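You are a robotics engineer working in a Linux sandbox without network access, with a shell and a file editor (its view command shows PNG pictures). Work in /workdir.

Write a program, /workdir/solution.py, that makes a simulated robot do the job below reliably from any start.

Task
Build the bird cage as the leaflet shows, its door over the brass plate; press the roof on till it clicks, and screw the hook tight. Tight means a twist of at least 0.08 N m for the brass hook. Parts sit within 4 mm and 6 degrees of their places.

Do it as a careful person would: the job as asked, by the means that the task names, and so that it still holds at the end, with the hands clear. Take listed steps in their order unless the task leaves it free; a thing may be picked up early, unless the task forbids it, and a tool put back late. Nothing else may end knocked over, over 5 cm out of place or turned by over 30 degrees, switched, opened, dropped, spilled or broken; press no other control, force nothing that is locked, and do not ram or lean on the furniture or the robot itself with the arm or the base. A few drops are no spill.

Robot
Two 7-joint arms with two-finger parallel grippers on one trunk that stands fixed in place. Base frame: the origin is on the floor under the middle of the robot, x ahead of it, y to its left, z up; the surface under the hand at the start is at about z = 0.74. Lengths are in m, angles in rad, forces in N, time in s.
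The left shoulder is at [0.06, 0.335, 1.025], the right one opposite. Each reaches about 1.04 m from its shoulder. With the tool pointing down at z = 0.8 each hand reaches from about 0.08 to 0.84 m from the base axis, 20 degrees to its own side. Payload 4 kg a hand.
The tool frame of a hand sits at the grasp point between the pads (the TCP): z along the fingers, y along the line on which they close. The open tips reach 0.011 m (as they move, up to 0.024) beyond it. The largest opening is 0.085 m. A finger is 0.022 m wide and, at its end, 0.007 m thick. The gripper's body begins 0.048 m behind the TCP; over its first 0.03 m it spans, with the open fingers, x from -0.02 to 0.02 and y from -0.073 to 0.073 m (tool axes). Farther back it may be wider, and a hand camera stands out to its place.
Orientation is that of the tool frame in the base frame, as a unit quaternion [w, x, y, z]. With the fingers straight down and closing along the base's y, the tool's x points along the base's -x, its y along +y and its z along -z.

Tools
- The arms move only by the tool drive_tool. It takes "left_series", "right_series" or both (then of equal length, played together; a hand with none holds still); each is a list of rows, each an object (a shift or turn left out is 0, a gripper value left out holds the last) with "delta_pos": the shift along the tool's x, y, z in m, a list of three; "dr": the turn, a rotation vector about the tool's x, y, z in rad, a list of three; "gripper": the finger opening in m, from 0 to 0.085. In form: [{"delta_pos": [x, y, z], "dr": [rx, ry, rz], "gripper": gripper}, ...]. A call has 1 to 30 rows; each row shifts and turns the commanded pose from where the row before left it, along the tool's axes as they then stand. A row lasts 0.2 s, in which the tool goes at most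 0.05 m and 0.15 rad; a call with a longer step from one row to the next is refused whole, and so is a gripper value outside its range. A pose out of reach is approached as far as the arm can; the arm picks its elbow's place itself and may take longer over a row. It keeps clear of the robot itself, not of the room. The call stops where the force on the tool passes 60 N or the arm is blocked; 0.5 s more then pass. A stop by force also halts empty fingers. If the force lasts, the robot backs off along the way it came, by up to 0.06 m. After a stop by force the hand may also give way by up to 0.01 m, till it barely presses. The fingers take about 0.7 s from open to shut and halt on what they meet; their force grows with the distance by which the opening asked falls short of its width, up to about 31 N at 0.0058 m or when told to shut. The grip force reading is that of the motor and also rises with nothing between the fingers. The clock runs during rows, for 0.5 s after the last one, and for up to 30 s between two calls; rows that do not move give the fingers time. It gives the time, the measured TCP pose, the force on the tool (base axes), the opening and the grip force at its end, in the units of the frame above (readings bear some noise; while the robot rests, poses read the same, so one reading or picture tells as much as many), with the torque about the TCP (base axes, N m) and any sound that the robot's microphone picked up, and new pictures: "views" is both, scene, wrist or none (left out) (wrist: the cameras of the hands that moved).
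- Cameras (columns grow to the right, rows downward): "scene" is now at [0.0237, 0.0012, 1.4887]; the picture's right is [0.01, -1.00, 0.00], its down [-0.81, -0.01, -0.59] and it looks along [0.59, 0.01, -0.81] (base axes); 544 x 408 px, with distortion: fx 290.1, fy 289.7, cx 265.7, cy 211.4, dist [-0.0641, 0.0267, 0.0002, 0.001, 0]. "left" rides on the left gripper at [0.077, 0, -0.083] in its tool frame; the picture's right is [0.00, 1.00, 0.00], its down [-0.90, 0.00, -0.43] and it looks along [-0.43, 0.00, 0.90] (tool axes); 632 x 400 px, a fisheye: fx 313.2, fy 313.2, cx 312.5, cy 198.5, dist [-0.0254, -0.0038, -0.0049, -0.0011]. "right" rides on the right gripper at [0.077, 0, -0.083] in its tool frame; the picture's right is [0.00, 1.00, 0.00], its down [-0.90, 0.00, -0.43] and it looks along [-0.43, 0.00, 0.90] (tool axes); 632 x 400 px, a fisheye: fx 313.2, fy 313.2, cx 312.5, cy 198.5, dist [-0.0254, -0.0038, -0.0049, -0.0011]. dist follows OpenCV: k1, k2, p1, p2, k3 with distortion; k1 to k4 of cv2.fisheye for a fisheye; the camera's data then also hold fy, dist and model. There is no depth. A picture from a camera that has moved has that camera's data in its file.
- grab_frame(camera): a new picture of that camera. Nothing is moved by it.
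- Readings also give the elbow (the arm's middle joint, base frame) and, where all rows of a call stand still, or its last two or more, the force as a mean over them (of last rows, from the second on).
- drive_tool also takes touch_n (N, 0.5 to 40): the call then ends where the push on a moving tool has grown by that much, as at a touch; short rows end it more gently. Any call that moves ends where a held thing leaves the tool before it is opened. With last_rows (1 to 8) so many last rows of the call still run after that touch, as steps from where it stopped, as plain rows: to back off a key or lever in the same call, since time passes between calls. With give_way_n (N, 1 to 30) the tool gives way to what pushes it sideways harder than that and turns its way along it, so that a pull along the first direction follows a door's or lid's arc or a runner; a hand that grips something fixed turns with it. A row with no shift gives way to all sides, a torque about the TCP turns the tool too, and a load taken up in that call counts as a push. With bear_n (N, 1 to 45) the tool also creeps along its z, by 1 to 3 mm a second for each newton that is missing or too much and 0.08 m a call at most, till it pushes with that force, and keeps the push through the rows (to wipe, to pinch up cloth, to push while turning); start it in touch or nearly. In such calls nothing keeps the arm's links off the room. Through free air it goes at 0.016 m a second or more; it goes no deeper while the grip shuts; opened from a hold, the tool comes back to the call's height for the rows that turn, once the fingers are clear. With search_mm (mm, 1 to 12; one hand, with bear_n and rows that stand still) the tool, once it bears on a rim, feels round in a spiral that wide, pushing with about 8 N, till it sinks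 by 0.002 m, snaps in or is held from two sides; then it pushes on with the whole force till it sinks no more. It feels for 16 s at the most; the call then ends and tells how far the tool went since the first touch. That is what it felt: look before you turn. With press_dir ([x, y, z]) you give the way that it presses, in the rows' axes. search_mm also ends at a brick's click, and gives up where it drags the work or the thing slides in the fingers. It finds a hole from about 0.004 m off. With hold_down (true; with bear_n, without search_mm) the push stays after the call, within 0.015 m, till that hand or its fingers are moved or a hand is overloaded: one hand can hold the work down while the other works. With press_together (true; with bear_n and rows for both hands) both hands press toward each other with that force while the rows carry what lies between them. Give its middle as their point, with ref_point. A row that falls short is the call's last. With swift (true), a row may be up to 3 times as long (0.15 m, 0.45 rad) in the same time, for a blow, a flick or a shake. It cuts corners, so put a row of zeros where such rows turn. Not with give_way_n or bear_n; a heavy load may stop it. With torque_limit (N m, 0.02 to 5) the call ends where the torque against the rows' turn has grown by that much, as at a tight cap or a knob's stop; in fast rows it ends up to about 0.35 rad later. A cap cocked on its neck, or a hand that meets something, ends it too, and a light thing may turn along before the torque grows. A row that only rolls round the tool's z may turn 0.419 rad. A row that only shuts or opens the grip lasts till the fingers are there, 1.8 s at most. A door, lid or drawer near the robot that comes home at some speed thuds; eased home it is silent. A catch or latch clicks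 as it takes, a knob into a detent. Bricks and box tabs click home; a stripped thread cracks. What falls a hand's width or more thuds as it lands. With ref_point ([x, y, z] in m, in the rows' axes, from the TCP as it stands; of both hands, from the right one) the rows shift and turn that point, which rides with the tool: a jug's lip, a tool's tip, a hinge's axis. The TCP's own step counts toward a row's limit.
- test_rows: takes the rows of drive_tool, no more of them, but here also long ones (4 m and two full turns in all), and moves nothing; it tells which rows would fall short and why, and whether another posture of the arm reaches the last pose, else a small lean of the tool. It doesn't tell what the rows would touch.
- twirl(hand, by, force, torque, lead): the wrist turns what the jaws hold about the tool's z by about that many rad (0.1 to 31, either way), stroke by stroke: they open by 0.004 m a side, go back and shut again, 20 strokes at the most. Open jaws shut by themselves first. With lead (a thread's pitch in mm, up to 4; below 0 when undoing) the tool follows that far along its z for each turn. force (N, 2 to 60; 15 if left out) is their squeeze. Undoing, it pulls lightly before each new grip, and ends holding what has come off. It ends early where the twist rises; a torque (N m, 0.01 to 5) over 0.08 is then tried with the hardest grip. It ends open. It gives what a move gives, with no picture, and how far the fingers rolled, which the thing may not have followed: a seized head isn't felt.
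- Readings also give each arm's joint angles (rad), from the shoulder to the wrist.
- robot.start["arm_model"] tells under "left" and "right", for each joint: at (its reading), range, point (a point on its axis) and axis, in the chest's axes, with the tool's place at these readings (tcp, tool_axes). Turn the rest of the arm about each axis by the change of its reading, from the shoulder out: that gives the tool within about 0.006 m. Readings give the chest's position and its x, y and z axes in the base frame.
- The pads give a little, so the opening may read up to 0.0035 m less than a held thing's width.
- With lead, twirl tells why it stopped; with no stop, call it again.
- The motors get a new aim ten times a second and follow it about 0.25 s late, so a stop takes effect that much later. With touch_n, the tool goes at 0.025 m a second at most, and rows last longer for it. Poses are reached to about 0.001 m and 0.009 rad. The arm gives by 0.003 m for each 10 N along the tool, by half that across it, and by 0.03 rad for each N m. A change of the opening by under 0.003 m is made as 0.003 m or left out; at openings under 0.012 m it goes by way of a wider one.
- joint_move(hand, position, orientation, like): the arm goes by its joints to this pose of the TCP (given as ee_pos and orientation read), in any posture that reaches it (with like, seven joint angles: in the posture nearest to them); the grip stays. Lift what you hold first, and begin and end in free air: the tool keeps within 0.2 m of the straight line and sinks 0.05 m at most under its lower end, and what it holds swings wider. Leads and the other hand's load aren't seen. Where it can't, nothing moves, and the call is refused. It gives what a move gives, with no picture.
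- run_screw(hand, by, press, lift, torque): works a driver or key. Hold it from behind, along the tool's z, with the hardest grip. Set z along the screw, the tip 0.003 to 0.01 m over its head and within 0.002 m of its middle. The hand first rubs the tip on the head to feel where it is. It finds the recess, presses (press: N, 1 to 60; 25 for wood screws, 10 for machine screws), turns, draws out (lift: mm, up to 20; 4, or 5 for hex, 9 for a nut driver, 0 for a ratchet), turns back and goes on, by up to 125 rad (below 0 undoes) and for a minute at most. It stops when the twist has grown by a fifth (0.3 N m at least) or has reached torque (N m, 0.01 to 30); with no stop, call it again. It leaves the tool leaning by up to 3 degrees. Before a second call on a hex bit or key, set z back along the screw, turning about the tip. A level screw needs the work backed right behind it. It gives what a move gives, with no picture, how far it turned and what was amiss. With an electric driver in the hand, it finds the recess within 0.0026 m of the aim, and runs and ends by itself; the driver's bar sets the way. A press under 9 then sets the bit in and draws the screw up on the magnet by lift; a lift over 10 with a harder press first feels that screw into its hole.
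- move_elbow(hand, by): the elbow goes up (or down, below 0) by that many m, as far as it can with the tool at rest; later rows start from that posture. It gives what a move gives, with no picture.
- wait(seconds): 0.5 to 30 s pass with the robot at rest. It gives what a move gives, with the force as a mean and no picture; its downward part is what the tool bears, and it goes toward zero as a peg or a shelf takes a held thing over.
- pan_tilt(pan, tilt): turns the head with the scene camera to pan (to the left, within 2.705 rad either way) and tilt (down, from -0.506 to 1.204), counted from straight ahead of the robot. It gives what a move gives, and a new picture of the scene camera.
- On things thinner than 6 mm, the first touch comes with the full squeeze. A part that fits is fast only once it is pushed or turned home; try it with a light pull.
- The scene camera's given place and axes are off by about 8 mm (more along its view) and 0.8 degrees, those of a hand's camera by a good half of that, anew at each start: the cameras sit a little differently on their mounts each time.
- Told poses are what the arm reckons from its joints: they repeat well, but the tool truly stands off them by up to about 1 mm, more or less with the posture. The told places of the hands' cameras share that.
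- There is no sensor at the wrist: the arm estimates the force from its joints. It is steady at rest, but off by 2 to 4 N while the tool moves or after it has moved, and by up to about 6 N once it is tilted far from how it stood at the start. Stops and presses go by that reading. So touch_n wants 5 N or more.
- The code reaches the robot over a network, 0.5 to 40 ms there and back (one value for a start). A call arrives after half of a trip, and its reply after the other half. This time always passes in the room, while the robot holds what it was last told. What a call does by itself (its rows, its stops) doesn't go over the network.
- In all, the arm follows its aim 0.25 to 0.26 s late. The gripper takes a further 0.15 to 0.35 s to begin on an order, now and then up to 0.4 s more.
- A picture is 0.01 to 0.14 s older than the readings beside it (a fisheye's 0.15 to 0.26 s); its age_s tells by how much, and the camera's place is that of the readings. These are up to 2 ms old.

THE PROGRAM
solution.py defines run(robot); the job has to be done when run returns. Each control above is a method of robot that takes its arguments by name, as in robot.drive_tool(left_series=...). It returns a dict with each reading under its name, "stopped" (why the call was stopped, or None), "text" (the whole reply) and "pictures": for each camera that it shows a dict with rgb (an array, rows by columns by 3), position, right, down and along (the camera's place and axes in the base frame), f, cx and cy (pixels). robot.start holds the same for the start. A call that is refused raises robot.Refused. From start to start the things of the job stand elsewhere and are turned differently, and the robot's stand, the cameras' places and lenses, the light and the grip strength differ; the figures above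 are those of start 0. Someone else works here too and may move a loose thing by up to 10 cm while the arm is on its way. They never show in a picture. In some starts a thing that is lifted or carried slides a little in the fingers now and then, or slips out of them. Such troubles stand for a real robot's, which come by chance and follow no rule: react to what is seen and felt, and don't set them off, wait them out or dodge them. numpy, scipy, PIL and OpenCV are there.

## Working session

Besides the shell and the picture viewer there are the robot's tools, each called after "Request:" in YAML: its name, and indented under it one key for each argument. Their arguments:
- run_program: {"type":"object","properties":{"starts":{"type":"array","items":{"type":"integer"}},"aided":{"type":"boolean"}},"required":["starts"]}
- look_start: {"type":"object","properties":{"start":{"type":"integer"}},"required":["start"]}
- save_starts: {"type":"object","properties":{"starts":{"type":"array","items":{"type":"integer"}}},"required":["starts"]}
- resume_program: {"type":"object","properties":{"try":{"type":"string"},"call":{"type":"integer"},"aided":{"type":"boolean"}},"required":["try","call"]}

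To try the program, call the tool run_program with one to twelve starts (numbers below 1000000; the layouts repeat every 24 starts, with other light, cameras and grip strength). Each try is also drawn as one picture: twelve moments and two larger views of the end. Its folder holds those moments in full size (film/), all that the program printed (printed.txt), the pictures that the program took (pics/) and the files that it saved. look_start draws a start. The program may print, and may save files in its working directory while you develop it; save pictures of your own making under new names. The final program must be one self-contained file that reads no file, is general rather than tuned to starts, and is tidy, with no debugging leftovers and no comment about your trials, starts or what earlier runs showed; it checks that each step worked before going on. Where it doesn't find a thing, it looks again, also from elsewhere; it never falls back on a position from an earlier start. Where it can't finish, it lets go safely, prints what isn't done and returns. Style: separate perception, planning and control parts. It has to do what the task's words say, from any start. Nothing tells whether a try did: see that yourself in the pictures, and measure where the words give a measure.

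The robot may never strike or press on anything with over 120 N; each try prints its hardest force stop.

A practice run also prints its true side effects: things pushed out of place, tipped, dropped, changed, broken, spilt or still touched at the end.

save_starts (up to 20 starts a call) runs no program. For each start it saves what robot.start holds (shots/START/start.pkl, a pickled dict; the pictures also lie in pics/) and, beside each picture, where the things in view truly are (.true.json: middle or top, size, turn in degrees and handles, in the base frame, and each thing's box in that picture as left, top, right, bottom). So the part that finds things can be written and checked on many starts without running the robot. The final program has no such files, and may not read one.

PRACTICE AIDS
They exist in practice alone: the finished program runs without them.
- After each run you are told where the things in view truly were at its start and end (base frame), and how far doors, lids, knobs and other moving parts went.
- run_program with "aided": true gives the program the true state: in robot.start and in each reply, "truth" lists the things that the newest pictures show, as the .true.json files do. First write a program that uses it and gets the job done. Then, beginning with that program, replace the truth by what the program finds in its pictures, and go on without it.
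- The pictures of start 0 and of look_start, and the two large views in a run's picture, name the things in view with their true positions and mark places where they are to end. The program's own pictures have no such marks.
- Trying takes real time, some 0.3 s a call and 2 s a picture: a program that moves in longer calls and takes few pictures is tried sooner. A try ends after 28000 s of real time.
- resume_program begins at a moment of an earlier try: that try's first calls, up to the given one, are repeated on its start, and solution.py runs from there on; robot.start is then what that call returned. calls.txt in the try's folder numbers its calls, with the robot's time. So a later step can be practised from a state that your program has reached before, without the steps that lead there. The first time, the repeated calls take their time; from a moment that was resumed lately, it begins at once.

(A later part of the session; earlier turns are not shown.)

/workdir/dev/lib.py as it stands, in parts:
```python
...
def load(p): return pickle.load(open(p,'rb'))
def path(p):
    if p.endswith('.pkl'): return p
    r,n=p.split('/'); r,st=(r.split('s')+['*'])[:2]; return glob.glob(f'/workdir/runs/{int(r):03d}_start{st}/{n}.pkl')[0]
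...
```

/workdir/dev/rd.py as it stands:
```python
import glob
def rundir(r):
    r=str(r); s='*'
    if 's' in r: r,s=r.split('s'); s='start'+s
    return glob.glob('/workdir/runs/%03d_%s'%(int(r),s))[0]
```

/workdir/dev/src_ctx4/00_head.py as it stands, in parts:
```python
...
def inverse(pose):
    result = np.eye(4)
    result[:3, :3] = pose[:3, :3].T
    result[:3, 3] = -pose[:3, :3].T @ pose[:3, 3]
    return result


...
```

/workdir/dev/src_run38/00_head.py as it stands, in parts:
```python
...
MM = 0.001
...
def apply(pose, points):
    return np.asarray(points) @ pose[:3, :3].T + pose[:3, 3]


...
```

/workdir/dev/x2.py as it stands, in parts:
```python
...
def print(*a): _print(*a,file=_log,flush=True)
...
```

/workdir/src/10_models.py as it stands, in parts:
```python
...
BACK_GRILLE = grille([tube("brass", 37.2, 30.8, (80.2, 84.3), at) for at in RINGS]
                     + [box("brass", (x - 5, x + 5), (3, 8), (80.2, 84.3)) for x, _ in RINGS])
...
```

```bash
cd /workdir && sed -n 297,440p runs/039_start77/log.txt | sed -E 's/ q \[[^]]*\]//; s/ +/ /g' | cut -c1-210
```

```text
== run back grille left cost 5.7 
 #213 r drive 4 [0.5419, -0.1123, 1.0094] F [-1.1, -0.9, -2.7] [0.42, -0.02, 0.0] w 0.0851 ey -0.31 t 447.0
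 #214 r drive 1 [0.542, -0.1121, 1.0306] F [-0.1, -0.7, -2.8] [0.39, -0.05, 0.0] w 0.0851 ey -0.32 t 447.8
 #215 r joint 0 [0.3302, -0.3805, 1.1404] F [-0.2, -1.4, -1.4] [0.31, 0.02, 0.17] w 0.0851 ey -0.33 t 457.3
 #216 l drive 3 [0.5726, 0.0752, 1.0301] F [2.7, 1.7, -1.9] [-0.62, 0.03, -0.49] w 0.014 ey 0.24 t 458.4
 #217 l joint 0 [0.8125, 0.2162, 1.0295] F [1.4, -3.9, -1.7] [-0.02, -0.22, -0.03] w 0.014 ey 0.19 t 461.3
 #218 l drive 1 [0.8125, 0.216, 1.0296] F [1.1, -1.3, -2.0] [-0.21, -0.27, -0.13] w 0.03 ey 0.19 t 462.4
 #220 p052 left run back grille
 FIT grille rack:0.68 | grille rack [1.7 1. 0. 0. 0. 0.1] n 318
 FIT front grille:0.76 | front grille [-0.1 0.2 0. 0.7 0. 0. ] n 208
 FIT back grille:0.56 | back grille [ 2.7 -0. 0. 0.2 0. -0. ] n 100
 FIT grille rack:0.75 | grille rack [-0. -0.4 0. 0. 0. 0.1] n 54
 #221 l drive 3 [0.787, 0.1921, 0.9411] F [2.0, -1.5, -0.2] [-0.22, 0.03, 0.01] w 0.03 ey 0.16 t 465.4
 #223 p053 left run back grille
 FIT grille rack:0.66 | grille rack [-2.1 0.2 0. 0. 0. 0.1] n 442
 FIT front grille:0.84 | front grille [-0.2 -0.3 0. 0.4 0. 0.1] n 314
 FIT back grille:0.51 | back grille [ 9.1 0.1 0. -0.1 0. 0.1] n 130
 FIT grille rack:0.76 | grille rack [-0.4 0.4 0. 0. 0. -0. ] n 63
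 #224 l drive 1 [0.7823, 0.1874, 0.9305] F [0.9, -0.7, -2.4] [-0.2, -0.24, -0.06] w 0.03 ey 0.15 t 467.9
 #225 l drive 8 {'touch_n': 9} [0.8044, 0.2085, 0.9044] F [1.7, -2.0, -0.5] [-0.44, -0.06, 0.19] w 0.03 ey 0.16 t 470.1
 #226 l drive 1 [0.8043, 0.2083, 0.9045] F [1.7, -2.0, -0.4] [-0.45, -0.12, 0.14] w 0.0059 ey 0.16 t 471.4
== lift back grille 
 #227 l drive 11 [0.8044, 0.2086, 1.0905] F [1.0, -0.6, -2.4] [-0.43, -0.31, -0.02] w 0.0059 ey 0.19 t 474.1
== carry_over back grille 
 #229 p054 left carry_over back grille
 FIT back grille:0.51 | back grille [-0.9 -0.3 -2. -0.1 -1.5 0. ] n 95
 FIT back grille:0.52 | back grille [-0.2 -0.1 -3.7 -0.1 -1.5 -0. ] n 97
 FIT back grille:0.50 | back grille [ 2.1 -0.1 -3.8 0.2 0.6 0.4] n 94
 FIT back grille:0.51 | back grille [ 3.6 -0.1 -9.9 -0.2 2. -0. ] n 85
 HOLD [-0.6 0.4 -1.9 -0.2 -1.5 -0.3] 0.6s
 #230 r joint 0 [0.5307, -0.0774, 1.0403] F [-1.1, 1.2, -1.0] [0.02, -0.17, -0.04] w 0.0851 ey -0.21 t 484.6
 #231 r drive 3 [0.5756, -0.0564, 1.0052] F [-0.2, -0.4, -2.5] [-0.01, -0.24, 0.15] w 0.0851 ey -0.17 t 485.7
 #232 l drive 25 [0.7101, -0.001, 1.09] F [1.1, 0.2, 0.3] [-0.09, 0.14, -0.35] w 0.0059 ey 0.38 t 491.3
 #234 p055 left carry_over back grille
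 #236 p056 right carry_over back grille
 #237 r drive 8 [0.652, -0.147, 1.0058] F [-0.7, -0.3, -2.5] [0.32, -0.01, 0.07] w 0.0851 ey -0.37 t 496.2
 #239 p057 right carry_over back grille
 #240 r drive 8 [0.5748, -0.0567, 1.0059] F [-1.1, -0.4, -0.2] [-0.07, -0.01, 0.32] w 0.0851 ey -0.12 t 500.0
 FIT cage frame:0.69/0.83/0.69 | cage frame [-0.7 0.7 0. 0. 0. 0.1] n 380
 FIT back grille:0.61/0.50/0.53 cage frame:0.67/0.76/0.68 | back grille [-1.8 -0.3 -0.4 0.2 1.6 0.3] cage frame [0. 0. 0. 0. 0. 0.] n 1086
 FIT back grille:0.54/0.47/0.54 cage frame:0.66/0.77/0.69 | back grille [-1.3 -0.3 -0.3 0.2 1.5 0.3] cage frame [0. 0. 0. 0. 0. 0.] n 1105
 FIT back grille:0.54/0.48/0.53 cage frame:0.67/0.77/0.70 | back grille [ 3.9 -0.3 -4.7 0.2 1.5 0.3] cage frame [0. 0. 0. 0. 0. 0.] n 1091
 FIT back grille:0.55/0.43/0.56 cage frame:0.67/0.76/0.67 | back grille [11.1 -0.3 -8.4 0.1 1.5 0.4] cage frame [0. 0. 0. 0. 0. 0.] n 1113
 HOLD [-2.4 1. -2.9 0.1 -0.4 -0.1] 5.0s
 BRING [-2.53 -1.17 -0.46 -0.38 1.25 -0.04]
 #241 l drive 4 {'touch_n': 9} [0.7101, -0.0023, 1.0906] F [1.6, -0.8, -0.9] [-0.15, 0.34, -0.14] w 0.0059 ey 0.37 t 506.3
 #243 p058 left carry_over back grille
 #245 p059 right carry_over back grille
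 #246 r drive 8 [0.6515, -0.1472, 1.0064] F [-0.9, -1.8, -2.7] [0.38, -0.09, 0.15] w 0.0851 ey -0.35 t 511.1
 #248 p060 right carry_over back grille
 #249 r drive 8 [0.5753, -0.0568, 1.0056] F [0.9, -1.0, -2.3] [-0.05, -0.24, 0.46] w 0.0851 ey -0.10 t 514.8
 FIT cage frame:0.68/0.81/0.71 | cage frame [-0. 0.3 0. 0. 0. -0. ] n 404
 FIT back grille:0.45/0.45/0.53 cage frame:0.67/0.79/0.71 | back grille [-0.3 -1. 0.1 -0.2 0.3 0.1] cage frame [0. 0. 0. 0. 0. 0.] n 1106
 FIT back grille:0.48/0.45/0.55 cage frame:0.70/0.78/0.71 | back grille [-0.2 -0.9 0.1 -0.1 0.3 0.1] cage frame [0. 0. 0. 0. 0. 0.] n 1104
 FIT back grille:0.49/0.46/0.56 cage frame:0.69/0.78/0.71 | back grille [ 5.2 -0.8 -4.4 -0.1 0.2 0.1] cage frame [0. 0. 0. 0. 0. 0.] n 1112
 FIT back grille:0.42/0.48/0.45 cage frame:0.65/0.79/0.65 | back grille [13.7 -0.6 -6.1 -0.3 0.5 0.6] cage frame [0. 0. 0. 0. 0. 0.] n 1128
 HOLD [-2.4 0.1 -3.1 0.1 -0.1 -0. ] 5.1s
 BRING [-0.75 -0.55 -0.15 -0.08 0.14 -0.04]
 #250 l drive 4 {'touch_n': 9} [0.7097, -0.0024, 1.0907] F [1.3, -1.7, 0.6] [0.28, 0.16, -0.28] w 0.0059 ey 0.37 t 521.2
 ENDCOST 0.8
 ENDCOST 0.9
 #251 l drive 2 {'touch_n': 9} [0.71, -0.0013, 1.0805] F [0.4, -2.0, 0.5] [0.25, 0.16, -0.23] w 0.0059 ey 0.38 t 522.1
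== insert back grille 
 #253 p061 left insert back grille
 #255 p062 right insert back grille
 #256 r drive 8 [0.6509, -0.1476, 1.0054] F [-0.7, -1.4, -3.5] [0.45, -0.28, 0.25] w 0.0851 ey -0.34 t 526.9
 #258 p063 right insert back grille
 #259 r drive 8 [0.5746, -0.0572, 1.0056] F [-1.1, -0.5, -0.4] [0.01, -0.07, 0.08] w 0.0851 ey -0.09 t 530.5
 FIT cage frame:0.71/0.83/0.69 | cage frame [-0. -0. 0. 0. 0. -0.] n 421
 FIT back grille:0.44/0.45/0.54 cage frame:0.70/0.83/0.69 | back grille [-0.1 -0.1 0.8 -0.3 0.1 0.1] cage frame [0. 0. 0. 0. 0. 0.] n 1082
 FIT back grille:0.49/0.45/0.52 cage frame:0.69/0.83/0.68 | back grille [-0.1 -0.1 0.8 -0.3 0.1 0.1] cage frame [0. 0. 0. 0. 0. 0.] n 1086
 FIT back grille:0.50/0.45/0.53 cage frame:0.70/0.83/0.67 | back grille [ 5.3 0. -3.6 -0.2 0.1 0.1] cage frame [0. 0. 0. 0. 0. 0.] n 1079
 FIT back grille:0.51/0.13/0.30 cage frame:0.70/0.83/0.69 | back grille [ 2.8 -0.1 -1.2 -0.3 -0.2 0.2] cage frame [0. 0. 0. 0. 0. 0.] n 1109
 HOLD [-2.3 0.2 -2.9 -0. 0.1 0.1] 5.7s
 BRING [-0.89 -0.14 10.47 -0.08 0.29 -0.23]
 #260 l drive 5 {'touch_n': 9} [0.7103, -0.0011, 1.0736] F [-0.6, 0.6, 5.3] [-0.2, 0.09, -0.14] w 0.0059 ey 0.39 t 537.7
 #262 p064 left insert back grille
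 #264 p065 right insert back grille
 #265 r drive 8 [0.6519, -0.1475, 1.0055] F [-0.1, -0.6, -2.1] [0.26, -0.13, 0.16] w 0.0851 ey -0.34 t 542.5
 #267 p066 right insert back grille
 #268 r drive 8 [0.5745, -0.0564, 1.0056] F [-0.7, 0.4, -1.8] [0.06, -0.2, -0.08] w 0.0851 ey -0.09 t 546.3
 FIT cage frame:0.74/0.80/0.64 | cage frame [ 0.1 -0. 0. 0. 0. 0. ] n 419
 FIT back grille:0.47/0.47/0.54 cage frame:0.74/0.80/0.69 | back grille [-0.8 -0. -0.1 -0.1 0.3 -0.2] cage frame [0. 0. 0. 0. 0. 0.] n 1090
 FIT back grille:0.50/0.45/0.55 cage frame:0.74/0.79/0.68 | back grille [-0.7 0.1 -0.1 -0.1 0.3 -0.2] cage frame [0. 0. 0. 0. 0. 0.] n 1101
 FIT back grille:0.52/0.46/0.56 cage frame:0.73/0.79/0.66 | back grille [ 4.6 0.1 -4.6 -0.1 0.3 -0.2] cage frame [0. 0. 0. 0. 0. 0.] n 1096
 FIT back grille:0.51/0.46/0.53 cage frame:0.74/0.79/0.68 | back grille [10.7 0.1 -9.7 -0.1 0.3 -0.2] cage frame [0. 0. 0. 0. 0. 0.] n 1103
 HOLD [-2.6 -0.2 -3.5 -0.2 0.6 -0.1] 5.2s
 BRING [-1.28 0.06 3.46 0.14 1.08 -0.13]
 #269 l drive 3 {'touch_n': 9} [0.7097, -0.0012, 1.0727] F [0.7, 1.1, 4.0] [-0.49, 0.16, -0.34] w 0.0059 ey 0.39 t 552.6
 #271 p067 left insert back grille
 #273 p068 right insert back grille
 #274 r drive 8 [0.6516, -0.1469, 1.0061] F [0.2, -0.3, -3.8] [0.61, -0.04, 0.2] w 0.0851 ey -0.35 t 557.4
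 #276 p069 right insert back grille
 #277 r drive 8 [0.5752, -0.0574, 1.006] F [0.1, -0.4, -1.5] [-0.04, -0.18, 0.28] w 0.0851 ey -0.10 t 561.0
 FIT cage frame:0.75/0.80/0.67 | cage frame [ 0.1 -0.1 0. 0. 0. 0. ] n 429
 FIT back grille:0.58/0.44/0.57 cage frame:0.75/0.78/0.67 | back grille [-0.6 0.3 0.8 -0. 1. -0. ] cage frame [0. 0. 0. 0. 0. 0.] n 1097
 FIT back grille:0.55/0.44/0.54 cage frame:0.75/0.78/0.67 | back grille [-0.5 0.3 0.9 0. 1. -0. ] cage frame [0. 0. 0. 0. 0. 0.] n 1099
 FIT back grille:0.59/0.44/0.55 cage frame:0.73/0.78/0.67 | back grille [ 4.8 0.3 -3.6 0. 0.9 -0. ] cage frame [0. 0. 0. 0. 0. 0.] n 1097
 FIT back grille:0.52/0.45/0.54 cage frame:0.75/0.77/0.66 | back grille [10.9 0.2 -8.7 0. 1. -0. ] cage frame [0. 0. 0. 0. 0. 0.] n 1102
 HOLD [-2.8 0. -2.8 -0.2 1.6 -0.2] 5.2s
 BRING [-2.86 -0.17 2.52 -0.19 1.54 -0.14]
 #278 l drive 4 {'touch_n': 9} [0.7101, -0.0016, 1.0726] F [-0.3, 1.5, 2.8] [-0.51, 0.12, -0.38] w 0.0059 ey 0.38 t 567.5
 #279 l drive 11 {'touch_n': 6} [0.7101, -0.0023, 1.0617] F [0.5, -1.3, -0.6] [-0.1, 0.23, -0.13] w 0.0059 ey 0.38 t 570.1
 >> stopped in row 10 (left hand): the force on the tool changed by as much as was asked; the commanded pose now lies on the row's line, as far along as the tool got
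 LOWERED False [ -0.16 0.28 145.83 0.16 0.02 0.06]
 #280 l drive 2 [0.71, -0.0035, 1.0699] F [-0.8, -2.0, -1.7] [-0.05, -0.02, -0.02] w 0.0059 ey 0.38 t 571.0
 #282 p070 left insert back grille
 #284 p071 right insert back grille
 #285 r drive 8 [0.6524, -0.1481, 1.0059] F [0.9, 1.3, -4.1] [0.6, -0.2, 0.15] w 0.0851 ey -0.34 t 575.8
 #287 p072 right insert back grille
 #288 r drive 8 [0.5756, -0.0568, 1.006] F [-0.9, 0.4, -0.5] [-0.07, -0.12, 0.05] w 0.0851 ey -0.09 t 579.6
 FIT cage frame:0.65/0.80/0.65 | cage frame [-0.1 0. 0. 0. 0. -0. ] n 415
 FIT back grille:0.50/0.15/0.29 cage frame:0.65/0.81/0.64 | back grille [ 1. -0.3 -2.5 0.1 4.5 0.4] cage frame [0. 0. 0. 0. 0. 0.] n 1092
 FIT back grille:0.61/0.46/0.63 cage frame:0.65/0.81/0.69 | back grille [-3.4 -0.2 1.4 0.6 9.8 0.8] cage frame [0. 0. 0. 0. 0. 0.] n 1050
 FIT back grille:0.61/0.48/0.63 cage frame:0.65/0.83/0.69 | back grille [ 2. -0.2 -3.3 0.7 9.7 0.8] cage frame [0. 0. 0. 0. 0. 0.] n 1046
 FIT back grille:0.45/0.09/0.34 cage frame:0.66/0.83/0.67 | back grille [-5.8 -0. -6.5 0.6 8.9 0.7] cage frame [0. 0. 0. 0. 0. 0.] n 1048
 HOLD [-6.4 -0. -0.8 0.2 11.4 0.7] 5.4s
 BRING [-24.35 -2.45 0.87 -0.83 9.75 -0.06]
 #289 l drive 12 {'touch_n': 9} [0.7103, -0.0029, 1.0763] F [0.4, 0.9, 4.3] [-0.27, 0.14, -0.21] w 0.0059 ey 0.30 t 587.9
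 #291 p073 left insert back grille
 #293 p074 right insert back grille
 #294 r drive 8 [0.6523, -0.1469, 1.0053] F [-0.9, -1.3, -2.4] [0.42, -0.19, 0.08] w 0.0851 ey -0.34 t 592.6
 #296 p075 right insert back grille
 #297 r drive 8 [0.5757, -0.0575, 1.006] F [-0.3, 0.8, -1.8] [0.16, -0.37, -0.01] w 0.0851 ey -0.09 t 596.2
 FIT cage frame:0.71/0.83/0.63 | cage frame [-0. 0.1 0. 0. 0. 0.1] n 407
 FIT back grille:0.48/0.46/0.57 cage frame:0.71/0.83/0.65 | back grille [-1.8 -0. -0.2 -0. 1.6 -0.1] cage frame [0. 0. 0. 0. 0. 0.] n 1073
 FIT back grille:0.52/0.45/0.55 cage frame:0.73/0.82/0.65 | back grille [-1.5 0. -0. 0. 1.5 -0.1] cage frame [0. 0. 0. 0. 0. 0.] n 1061
 FIT back grille:0.52/0.45/0.54 cage frame:0.73/0.83/0.65 | back grille [ 2.9 0.1 -5.4 0. 1.5 -0.1] cage frame [0. 0. 0. 0. 0. 0.] n 1062
 FIT back grille:0.50/0.45/0.53 cage frame:0.72/0.82/0.65 | back grille [ 8. 0.2 -11.6 0. 1.5 -0. ] cage frame [0. 0. 0. 0. 0. 0.] n 1063
 HOLD [-8. -0.4 -1.2 0.2 13.1 0.6] 5.9s
 BRING [-2.33 0. 2.32 0.16 1.81 -0.19]
 #298 l drive 4 {'touch_n': 9} [0.7096, -0.0041, 1.0764] F [0.0, -0.8, 4.7] [-0.06, 0.08, -0.25] w 0.0059 ey 0.29 t 603.4
 #300 p076 left insert back grille
 #302 p077 right insert back grille
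 #303 r drive 8 [0.652, -0.1475, 1.0053] F [-1.3, -0.9, -3.1] [0.45, -0.42, -0.03] w 0.0851 ey -0.35 t 608.2
 #305 p078 right insert back grille
 #306 r drive 8 [0.5749, -0.0576, 1.0057] F [-1.3, -0.5, -1.0] [0.01, -0.1, 0.09] w 0.0851 ey -0.10 t 611.8
 FIT cage frame:0.76/0.84/0.65 | cage frame [ 0.3 -0. 0. 0. 0. 0.1] n 401
 FIT back grille:0.52/0.44/0.55 cage frame:0.76/0.84/0.63 | back grille [-1.2 0.3 0.9 -0. 1.7 0.1] cage frame [0. 0. 0. 0. 0. 0.] n 1052
 FIT back grille:0.51/0.45/0.56 cage frame:0.75/0.84/0.65 | back grille [-1.2 0.3 0.8 -0. 1.7 0.1] cage frame [0. 0. 0. 0. 0. 0.] n 1053
 FIT back grille:0.52/0.46/0.55 cage frame:0.75/0.84/0.66 | back grille [ 3. 0.4 -4.7 -0. 1.7 0.1] cage frame [0. 0. 0. 0. 0. 0.] n 1056
 FIT back grille:0.56/0.45/0.57 cage frame:0.74/0.84/0.65 | back grille [ 8.3 0.5 -10.9 -0.1 1.8 0.1] cage frame [0. 0. 0. 0. 0. 0.] n 1068
 HOLD [-8.6 0.1 -0.7 0.3 15. 0.8] 6.0s
 BRING [-3.79 0.13 1.66 -0.19 2.02 -0.05]
```

```bash
cd /workdir && awk '/== run back grille/{s=1} s' runs/039_start82/log.txt | sed -E 's/ q \[[^]]*\]//; s/ +/ /g' | cut -c1-210 | head -110
```

```text
== run back grille left cost 5.6 
 #225 r drive 4 [0.5568, -0.1057, 1.0375] F [-0.3, 2.2, 0.6] [-0.15, 0.48, 0.22] w 0.0852 ey -0.33 t 466.4
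 #226 r joint 0 [0.3303, -0.38, 1.1401] F [-0.2, -1.0, -1.7] [0.38, -0.03, 0.01] w 0.0852 ey -0.33 t 476.0
 #227 l drive 3 [0.5864, 0.0743, 1.03] F [0.0, 0.7, -0.6] [0.12, -0.07, -0.19] w 0.0141 ey 0.24 t 477.1
 #228 l joint 0 [0.7885, 0.1934, 1.0305] F [1.1, 1.4, 1.3] [0.03, 0.2, -0.17] w 0.0141 ey 0.17 t 479.8
 #229 l drive 1 [0.7887, 0.1929, 1.0304] F [0.4, 1.8, 1.0] [0.0, 0.09, -0.23] w 0.03 ey 0.17 t 481.1
 #231 p055 left run back grille
 FIT grille rack:0.62 | grille rack [ 2.6 1.1 0. 0. 0. -0. ] n 307
 FIT front grille:0.71 | front grille [-0.4 0.2 0. 0.8 0. 0.1] n 212
 FIT back grille:0.60 | back grille [3.3 0. 0. 0.1 0. 0. ] n 91
 FIT grille rack:0.75 | grille rack [-0. -0.6 0. 0. 0. 0.1] n 51
 #232 l drive 3 [0.7632, 0.1668, 0.9409] F [1.8, 1.8, 1.9] [0.0, 0.28, -0.19] w 0.03 ey 0.14 t 484.0
 #234 p056 left run back grille
 FIT grille rack:0.61 | grille rack [-2.7 -0.3 0. 0. 0. -0.1] n 408
 FIT front grille:0.83 | front grille [-0.4 -0.6 0. 0.6 0. 0.3] n 311
 FIT back grille:0.43 | back grille [ 8.9 -0. 0. -0.3 0. -0.1] n 99
 FIT grille rack:0.79 | grille rack [-0.7 0.6 0. 0. 0. -0.1] n 66
 #235 l drive 1 [0.7581, 0.1621, 0.9307] F [-0.1, 3.2, 1.8] [-0.19, 0.18, -0.45] w 0.03 ey 0.14 t 486.5
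 #236 l drive 9 {'touch_n': 9} [0.7795, 0.1842, 0.904] F [0.4, 4.3, 1.7] [-0.25, 0.07, -0.49] w 0.03 ey 0.15 t 488.9
 #237 l drive 1 [0.78, 0.184, 0.9046] F [0.6, 3.9, 2.7] [-0.3, 0.33, -0.28] w 0.006 ey 0.15 t 490.2
== lift back grille 
 #238 l drive 12 [0.7799, 0.184, 1.0897] F [1.4, 2.7, 0.2] [-0.03, 0.13, -0.11] w 0.006 ey 0.18 t 493.1
== carry_over back grille 
 #240 p057 left carry_over back grille
 FIT back grille:0.54 | back grille [-1. -0.2 -0.4 0. -0. 0.1] n 98
 FIT back grille:0.54 | back grille [-2.5 -0.1 -0.6 -0. 0.9 0.1] n 92
 FIT back grille:0.54 | back grille [ 0.1 -0.1 -4.5 -0. 1.2 0.1] n 87
 FIT back grille:0.54 | back grille [ 3. -0.1 -7.4 -0.1 2.6 0.1] n 81
 HOLD [-1.1 0.1 -0.5 0.1 0.1 0.3] 0.6s
 #241 r joint 0 [0.5307, -0.0776, 1.0399] F [1.0, -0.9, -0.5] [0.36, -0.01, 0.3] w 0.0852 ey -0.21 t 503.4
 #242 r drive 3 [0.5754, -0.0571, 1.0054] F [0.6, -1.5, -0.7] [0.29, -0.26, 0.45] w 0.0852 ey -0.17 t 504.6
 #243 l drive 25 [0.71, -0.0007, 1.0913] F [0.1, -1.7, -2.3] [-0.14, 0.06, 0.13] w 0.006 ey 0.37 t 510.1
 #245 p058 left carry_over back grille
 #247 p059 right carry_over back grille
 #248 r drive 8 [0.6512, -0.1476, 1.0058] F [0.3, 0.3, 0.7] [-0.05, 0.27, 0.26] w 0.0852 ey -0.37 t 515.0
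 #250 p060 right carry_over back grille
 #251 r drive 8 [0.5747, -0.0571, 1.0061] F [0.2, -1.1, -1.6] [0.3, -0.31, 0.23] w 0.0852 ey -0.12 t 518.7
 FIT cage frame:0.72/0.82/0.68 | cage frame [-1.1 0.5 0. 0. 0. -0. ] n 402
 FIT back grille:0.42/0.45/0.55 cage frame:0.76/0.81/0.66 | back grille [-0.6 -0.3 -0.7 -0.1 -0.1 -0.2] cage frame [0. 0. 0. 0. 0. 0.] n 1143
 FIT back grille:0.43/0.46/0.53 cage frame:0.76/0.82/0.66 | back grille [-0.5 -0.2 -0.6 -0.1 -0.1 -0.2] cage frame [0. 0. 0. 0. 0. 0.] n 1145
 FIT back grille:0.48/0.47/0.52 cage frame:0.77/0.82/0.66 | back grille [ 4.9 -0.1 -5.1 -0. -0.1 -0.2] cage frame [0. 0. 0. 0. 0. 0.] n 1138
 FIT back grille:0.55/0.42/0.52 cage frame:0.78/0.82/0.68 | back grille [11.6 0. -9.2 -0.1 -0.1 -0.1] cage frame [0. 0. 0. 0. 0. 0.] n 1163
 HOLD [-1.7 -0.3 -1.7 -0. 0. 0. ] 5.1s
 BRING [ 0.89 -0.33 -0.1 0.29 -0.08 0.16]
 #252 l drive 4 {'touch_n': 9} [0.709, -0.0015, 1.0911] F [-2.0, -0.8, -2.2] [-0.22, -0.08, 0.3] w 0.006 ey 0.37 t 525.0
 ENDCOST 0.8
 ENDCOST 0.8
 #253 l drive 2 {'touch_n': 9} [0.7094, -0.0009, 1.0811] F [-0.9, 0.4, -3.0] [-0.49, -0.03, 0.15] w 0.006 ey 0.38 t 525.9
== insert back grille 
 #255 p061 left insert back grille
 #257 p062 right insert back grille
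 #258 r drive 8 [0.6505, -0.148, 1.0055] F [0.3, 0.2, -0.3] [0.02, 0.32, 0.23] w 0.0852 ey -0.35 t 530.7
 #260 p063 right insert back grille
 #261 r drive 8 [0.5746, -0.0566, 1.0053] F [-1.3, 0.6, -2.7] [0.36, -0.46, 0.04] w 0.0852 ey -0.10 t 534.5
 FIT cage frame:0.72/0.82/0.66 | cage frame [0.1 0.2 0. 0. 0. 0.1] n 426
 FIT back grille:0.49/0.46/0.48 cage frame:0.73/0.83/0.66 | back grille [-0.6 0.2 0.2 -0.2 0.1 -0.1] cage frame [0. 0. 0. 0. 0. 0.] n 1124
 FIT back grille:0.45/0.45/0.49 cage frame:0.73/0.82/0.67 | back grille [-0.5 0.3 0.3 -0.2 0. -0.1] cage frame [0. 0. 0. 0. 0. 0.] n 1118
 FIT back grille:0.44/0.46/0.49 cage frame:0.73/0.82/0.67 | back grille [ 4.8 0.3 -4.2 -0.2 0. -0.1] cage frame [0. 0. 0. 0. 0. 0.] n 1119
 FIT back grille:0.43/0.11/0.32 cage frame:0.73/0.82/0.67 | back grille [ 1.6 0.1 -1.8 -0.2 0.1 -0. ] cage frame [0. 0. 0. 0. 0. 0.] n 1142
 HOLD [-2.3 -0.4 -1.9 -0.5 0.1 -0.4] 5.0s
 BRING [ 0.49 0.94 10.71 0.51 -0.03 0.01]
 #262 l drive 5 {'touch_n': 9} [0.709, -0.0007, 1.0741] F [-2.6, 2.8, 1.5] [-0.76, 0.13, 0.29] w 0.006 ey 0.39 t 541.0
 #264 p064 left insert back grille
 #266 p065 right insert back grille
 #267 r drive 8 [0.651, -0.1481, 1.0065] F [-0.7, 1.8, 1.4] [-0.21, 0.43, 0.14] w 0.0852 ey -0.34 t 545.7
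 #269 p066 right insert back grille
 #270 r drive 8 [0.5744, -0.0567, 1.0053] F [1.0, -0.9, -1.9] [0.25, -0.31, 0.33] w 0.0852 ey -0.09 t 549.5
 FIT cage frame:0.72/0.87/0.61 | cage frame [-0.1 -0. 0. 0. 0. -0. ] n 430
 FIT back grille:0.48/0.43/0.48 cage frame:0.73/0.88/0.62 | back grille [ 0.3 0.3 0.5 0.1 0.2 -0. ] cage frame [0. 0. 0. 0. 0. 0.] n 1139
 FIT back grille:0.53/0.43/0.48 cage frame:0.72/0.89/0.65 | back grille [ 0.5 0.4 0.7 0.2 -0. -0. ] cage frame [0. 0. 0. 0. 0. 0.] n 1154
 FIT back grille:0.45/0.44/0.48 cage frame:0.73/0.90/0.65 | back grille [ 5.9 0.3 -4. 0.1 0.1 -0.1] cage frame [0. 0. 0. 0. 0. 0.] n 1139
 FIT back grille:0.42/0.46/0.35 cage frame:0.68/0.89/0.66 | back grille [11.7 0.4 -9.8 -0. 0.4 0.3] cage frame [0. 0. 0. 0. 0. 0.] n 1104
 HOLD [-1.8 -0.1 -1.8 -0.5 0.5 -0.4] 4.8s
 BRING [-1.26 -0.09 3.83 -0.03 0.83 0.04]
 #271 l drive 3 {'touch_n': 9} [0.7092, -0.0017, 1.0723] F [-2.8, 2.9, 3.0] [-0.61, 0.08, 0.29] w 0.006 ey 0.39 t 555.4
 #273 p067 left insert back grille
 #275 p068 right insert back grille
 #276 r drive 8 [0.6508, -0.1476, 1.006] F [0.2, 0.9, -0.4] [0.05, 0.33, 0.27] w 0.0852 ey -0.34 t 560.1
 #278 p069 right insert back grille
 #279 r drive 8 [0.5749, -0.0573, 1.0059] F [-1.3, -0.8, -1.4] [0.24, -0.23, 0.17] w 0.0852 ey -0.09 t 563.7
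 FIT cage frame:0.71/0.86/0.61 | cage frame [0.2 0.1 0. 0. 0. 0.1] n 435
 FIT back grille:0.44/0.41/0.49 cage frame:0.71/0.85/0.61 | back grille [-0.6 0.1 0.2 0.2 1.4 0. ] cage frame [0. 0. 0. 0. 0. 0.] n 1156
 FIT back grille:0.41/0.42/0.48 cage frame:0.71/0.85/0.61 | back grille [-0.8 0.1 -0. 0.2 1.4 0. ] cage frame [0. 0. 0. 0. 0. 0.] n 1150
 FIT back grille:0.47/0.41/0.49 cage frame:0.70/0.86/0.61 | back grille [ 4.8 0.1 -4.3 0.2 1.4 0.1] cage frame [0. 0. 0. 0. 0. 0.] n 1153
 FIT back grille:0.45/0.41/0.48 cage frame:0.70/0.86/0.61 | back grille [10.9 0. -9.3 0.2 1.4 0.1] cage frame [0. 0. 0. 0. 0. 0.] n 1149
 HOLD [-2.2 -0. -1.7 -0.3 2. -0.3] 5.1s
 BRING [-5.01 -0.56 2.16 -0.21 2.03 -0.08]
 #280 l drive 4 {'touch_n': 9} [0.7094, -0.0006, 1.0719] F [-1.6, 0.8, 2.2] [-0.4, 0.19, 0.14] w 0.006 ey 0.38 t 570.1
 #281 l drive 10 {'touch_n': 6} [0.7088, -0.0012, 1.0631] F [-1.3, 2.1, -1.8] [-0.57, 0.08, 0.12] w 0.006 ey 0.38 t 572.5
 >> stopped in row 9 (left hand): the force on the tool changed by as much as was asked; the commanded pose now lies on the row's line, as far along as the tool got
 LOWERED False [ 0.11 0.2 146.97 -0.1 0.11 -0.03]
 #282 l drive 2 [0.7088, -0.0019, 1.0697] F [-2.5, 1.0, -3.1] [-0.44, 0.02, 0.24] w 0.006 ey 0.38 t 573.4
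 #284 p070 left insert back grille
 #286 p071 right insert back grille
 #287 r drive 8 [0.6515, -0.1477, 1.006] F [-0.9, 0.8, -1.6] [0.19, 0.12, 0.13] w 0.0852 ey -0.35 t 578.0
 #289 p072 right insert back grille
 #290 r drive 8 [0.5753, -0.0582, 1.0059] F [0.4, -0.3, -1.5] [0.28, -0.27, 0.17] w 0.0852 ey -0.10 t 581.7
 FIT cage frame:0.60/0.85/0.62 | cage frame [-0.3 -0. 0. 0. 0. -0.1] n 438
 FIT back grille:0.44/0.15/0.28 cage frame:0.59/0.84/0.59 | back grille [ 1.9 -0.3 -2.2 0.5 2.7 1. ] cage frame [0. 0. 0. 0. 0. 0.] n 1133
 FIT back grille:0.54/0.47/0.57 cage frame:0.59/0.85/0.63 | back grille [-3.6 -0.1 1.4 0.6 8.6 1. ] cage frame [0. 0. 0. 0. 0. 0.] n 1105
 FIT back grille:0.56/0.47/0.58 cage frame:0.58/0.85/0.63 | back grille [ 1.6 -0. -3.2 0.6 8.6 1. ] cage frame [0. 0. 0. 0. 0. 0.] n 1110
 FIT back grille:0.42/0.16/0.27 cage frame:0.62/0.83/0.64 | back grille [ 8.3 -0.2 -4.5 1.3 2. 1.4] cage frame [0. 0. 0. 0. 0. 0.] n 1178
 HOLD [-5.7 -0.2 -0.2 0.2 10.6 0.7] 5.1s
 BRING [-20.39 -2.87 0.32 -1.17 8.7 -0.19]
 #291 l drive 11 {'touch_n': 9} [0.7095, -0.0017, 1.0758] F [-0.4, 1.8, 2.4] [-0.4, 0.31, 0.01] w 0.006 ey 0.31 t 589.5
 #293 p073 left insert back grille
 #295 p074 right insert back grille
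 #296 r drive 8 [0.6518, -0.1473, 1.0059] F [-1.3, 1.4, -1.5] [0.18, 0.1, 0.07] w 0.0852 ey -0.34 t 594.2
 #298 p075 right insert back grille
 #299 r drive 8 [0.5751, -0.0574, 1.0065] F [-0.1, 0.2, -0.6] [0.27, -0.16, 0.05] w 0.0852 ey -0.09 t 597.9
```

```bash
cd /workdir && cat dev/lib.py | head -80; ls runs/039_start77/ | grep -E "f.*p05[2-7]"; cat dev/ov.py
```

```text
import glob,pickle,sys,os
for _f in sorted(glob.glob('/workdir/src/*.py')): exec(compile(open(_f).read(),_f,'exec'))
np.set_printoptions(suppress=True,precision=2,linewidth=170)
def load(p): return pickle.load(open(p,'rb'))
def path(p):
    if p.endswith('.pkl'): return p
    r,n=p.split('/'); r,st=(r.split('s')+['*'])[:2]; return glob.glob(f'/workdir/runs/{int(r):03d}_start{st}/{n}.pkl')[0]
def pic(p,cams):
    d=load(path(p)); h=d['cam']; P=Picture(d,cams[h],d['state'].get(h+'_gripper_width')); P.name=p; return P
def save(p,im): cv2.imwrite(p,np.ascontiguousarray(im[:,:,::-1]))
def sheet(ims,n=3,p='/workdir/pics/v.png'):
    H=max(i.shape[0] for i in ims);W=max(i.shape[1] for i in ims)
    ims=[np.pad(i,((0,H-i.shape[0]+2),(0,W-i.shape[1]+2),(0,0))) for i in ims]
    while len(ims)%n: ims.append(ims[0]*0)
    save(p,np.vstack([np.hstack(ims[i:i+n]) for i in range(0,len(ims),n)]))
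def overlay(fit,P,s=2,crop=None,size=None,only=None):
    tr=[(t,f) for t,f in zip(fit.traces,fit.found) if t.picture is P]
    im=P.data['rgb']; g=min(2.0,110/np.median(im)); im=np.clip(im*g,0,255).astype(np.uint8)
    x0=y0=0
    if crop:
        px=np.vstack([t.pixels for t,f in tr if only is None or t.thing in only] or [np.array([[0,0],[631,399]])]); lo=np.maximum(px.min(0)-12,0).astype(int); hi=(px.max(0)+12).astype(int)
        x0,y0=lo; im=im[y0:hi[1],x0:hi[0]]; s=min(size/max(im.shape[:2]),6)
    im=cv2.resize(im,None,fx=s,fy=s,interpolation=cv2.INTER_CUBIC)
    for t,f in tr:
        px=(P.project(apply(t.thing.pose,t.points))[0]-(x0,y0)+0.5)*s-0.5
        for p,ok in zip(px,f): cv2.circle(im,(int(p[0]*16),int(p[1]*16)),16,(0,255,0) if ok else (255,0,0),-1,cv2.LINE_AA,4)
    return im[::-1,::-1].copy() if P.pads is not None else im
def mmdeg(T): return untwist(T)/spread(1,1,1,1,1,1)
def grid(P,T,w,h,px=500,step=10,o2=(0,0),plane='xy',off=0,label='',gain=None):
    """rectified view of a plane of pose T (mm)"""
    res=w/px; U,V=np.meshgrid(o2[0]-w/2+np.arange(px)*res,o2[1]+h/2-np.arange(int(h/res))*res)
    L=np.full(U.shape+(3,),float(off)); L[...,'xyz'.index(plane[0])]=U; L[...,'xyz'.index(plane[1])]=V
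    im=P.sample(P.project(apply(T,L*MM))[0]); im=np.clip(im*(gain or min(2.5,120/np.median(im))),0,255).astype(np.uint8); H=im.shape[0]
    us=np.arange(np.ceil((o2[0]-w/2)/step),(o2[0]+w/2)/step)*step; vs=np.arange(np.ceil((o2[1]-h/2)/step),(o2[1]+h/2)/step)*step
    k=max(1,int(np.ceil(30*res/step)))
    for u in us:
        X=int(round((u-o2[0]+w/2)/res))
        if round(u/step)%k==0: cv2.putText(im,'%d'%u,(X-10,H-4),0,0.36,(255,255,0),1)
        for v in vs: cv2.drawMarker(im,(X,int(round((h/2-(v-o2[1]))/res))),(0,255,255),cv2.MARKER_CROSS,4,1)
    for v in vs: cv2.putText(im,'%d'%v,(1,int(round((h/2-(v-o2[1]))/res))+4),0,0.36,(255,255,0),1)
    cv2.putText(im,label,(40,14),0,0.5,(255,255,255),1)
    return im

from scipy.spatial import cKDTree
def dimfit(pics,items,scenery,free,fingers=False,rounds=4,widths=(2.0,1.5,1.0),sig=2.0,fixed=(),show=True):
    """items: list of (things, builder, dims dict). Fits dims with poses."""
    targets=[t for th,_,_ in items for t in th]
    fit=Fit(pics,targets,scenery,free,fingers)
    keys=[(i,k) for i,(_,_,d) in enumerate(items) for k in d if k not in fixed]
    d0={ik:items[ik[0]][2][ik[1]] for ik in keys}
    for r in range(rounds):
        for th,b,d in items:
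            s=b(**d)
            for t in th: t.shape=s
        band=widths if r<rounds-2 else (1.0,0.8,0.7)
        fit._trace(fit.targets,math.ceil(3*band[0]))
        pert={ik:items[ik[0]][1](**{**items[ik[0]][2],ik[1]:items[ik[0]][2][ik[1]]+1e-5}) for ik in keys}
        JD=[]
        for tr in fit.traces:
            J=np.zeros((len(tr.points),len(keys)))
            if tr.thing in targets:
                eye=apply(inverse(tr.thing.pose),tr.picture.view[:3,3]); E=tr.thing.shape.edges(eye)[0]
                idx=cKDTree(E).query(tr.points)[1]; g=tr.linearise()[2]@tr.thing.pose[:3,:3]
                for j,ik in enumerate(keys):
                    if tr.thing in items[ik[0]][0]:
                        E2=pert[ik].edges(eye)[0]
                        if len(E2)!=len(E): continue
                        J[:,j]=(((E2-E)[idx]/1e-5)*g).sum(1)
            JD.append(J)
        JD=np.vstack(JD)*sig
        ev=np.vstack([t.evidence for t in fit.traces]); pl=np.vstack([t.places for t in fit.traces])
        x0=np.array([(items[i][2][k]-d0[i,k])/sig for i,k in keys]); x=x0.copy(); n=len(fit.state)
        for w in np.repeat(band,2):
            off,rows=fit._linearise(); off=off+JD@(x-x0); A=np.c_[rows,JD]
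            ms=pl-off[:,None]; W=ev*np.exp(-0.5*(ms/w)**2); best=np.arange(len(A)),W.argmax(1); m,wt=ms[best],W[best]
            H=A.T@(A*wt[:,None])+np.eye(A.shape[1]); st=np.r_[fit.state,x]; st=st+np.linalg.solve(H,A.T@(wt*m)-st)
            fit._set(st[:n]); x=st[n:]
        for (i,k),v in zip(keys,x): items[i][2][k]=d0[i,k]+v*sig
    sd=np.sqrt(np.diag(np.linalg.inv(H)))[n:]*sig
    for th,b,d in items:
f078_p052.jpg
f079_p052.jpg
f080_p052.jpg
f081_p052.jpg
f082_p053.jpg
f083_p053.jpg
f084_p053.jpg
f085_p053.jpg
f086_p054.jpg
f087_p054.jpg
f088_p054.jpg
f089_p054.jpg
f090_p057.jpg
f091_p057.jpg
f092_p057.jpg
f093_p057.jpg
f094_p057.jpg
"""ov.py run n cols scale f1 f2 ...: overlays side by side"""
import sys,glob,cv2,numpy as np
from rd import rundir
r,cols,sc=rundir(sys.argv[1]),int(sys.argv[2]),float(sys.argv[3]); ims=[]
for f in sys.argv[4:]:
    k=None
    if ':' in f: f,k=f.split(':')
    p=glob.glob(f'{r}/f{int(f):03d}_*.jpg')[0]; a=cv2.imread(p); T=np.split(a,max(1,a.shape[0]//800)) if a.shape[0]%800==0 else [a]
    for t in (T if k is None else [T[int(k)]]):
        t=cv2.resize(t,(int(1264*sc),int(800*sc)),interpolation=cv2.INTER_AREA); cv2.putText(t,p.split('/')[-1],(4,16),0,.55,(0,255,255),1); ims.append(t)
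while len(ims)%cols: ims.append(ims[0]*0)
cv2.imwrite('/workdir/pics/v.png',np.vstack([np.hstack(ims[i:i+cols]) for i in range(0,len(ims),cols)]))
```

```bash
cd /workdir/dev && python3 ov.py 39s77 2 0.62 80 84 86 91:0 91:1 91:2 && cat > /tmp/a.py <<'E'
from lib import *
for st,ps in ((77,range(50,60)),(82,range(53,62))):
  for i in ps:
    d=load(path(f'39s{st}/p{i:03d}')); tr=[t for t in d['truth'] if t['name']=='back grille']
    P=d['things']['back grille']; mid=(BACK_GRILLE.low+BACK_GRILLE.high)/2
    if tr: print(st,i,d['tag'],tr[0]['centre'],tr[0]['yaw'],tr[0].get('tilt'),'in part frame',(apply(inverse(P),tr[0]['centre'])-mid)/MM)
E
PYTHONPATH=. python3 /tmp/a.py
```

```text
Traceback (most recent call last):
  File "/tmp/a.py", line 1, in <module>
    from lib import *
  File "/workdir/dev/lib.py", line 2, in <module>
    for _f in sorted(glob.glob('/workdir/src/*.py')): exec(compile(open(_f).read(),_f,'exec'))
                                                      ~~~~^^^^^^^^^^^^^^^^^^^^^^^^^^^^^^^^^^^^
  File "/workdir/src/00_head.py", line 18, in <module>
    import cv2
ModuleNotFoundError: No module named 'cv2'
```

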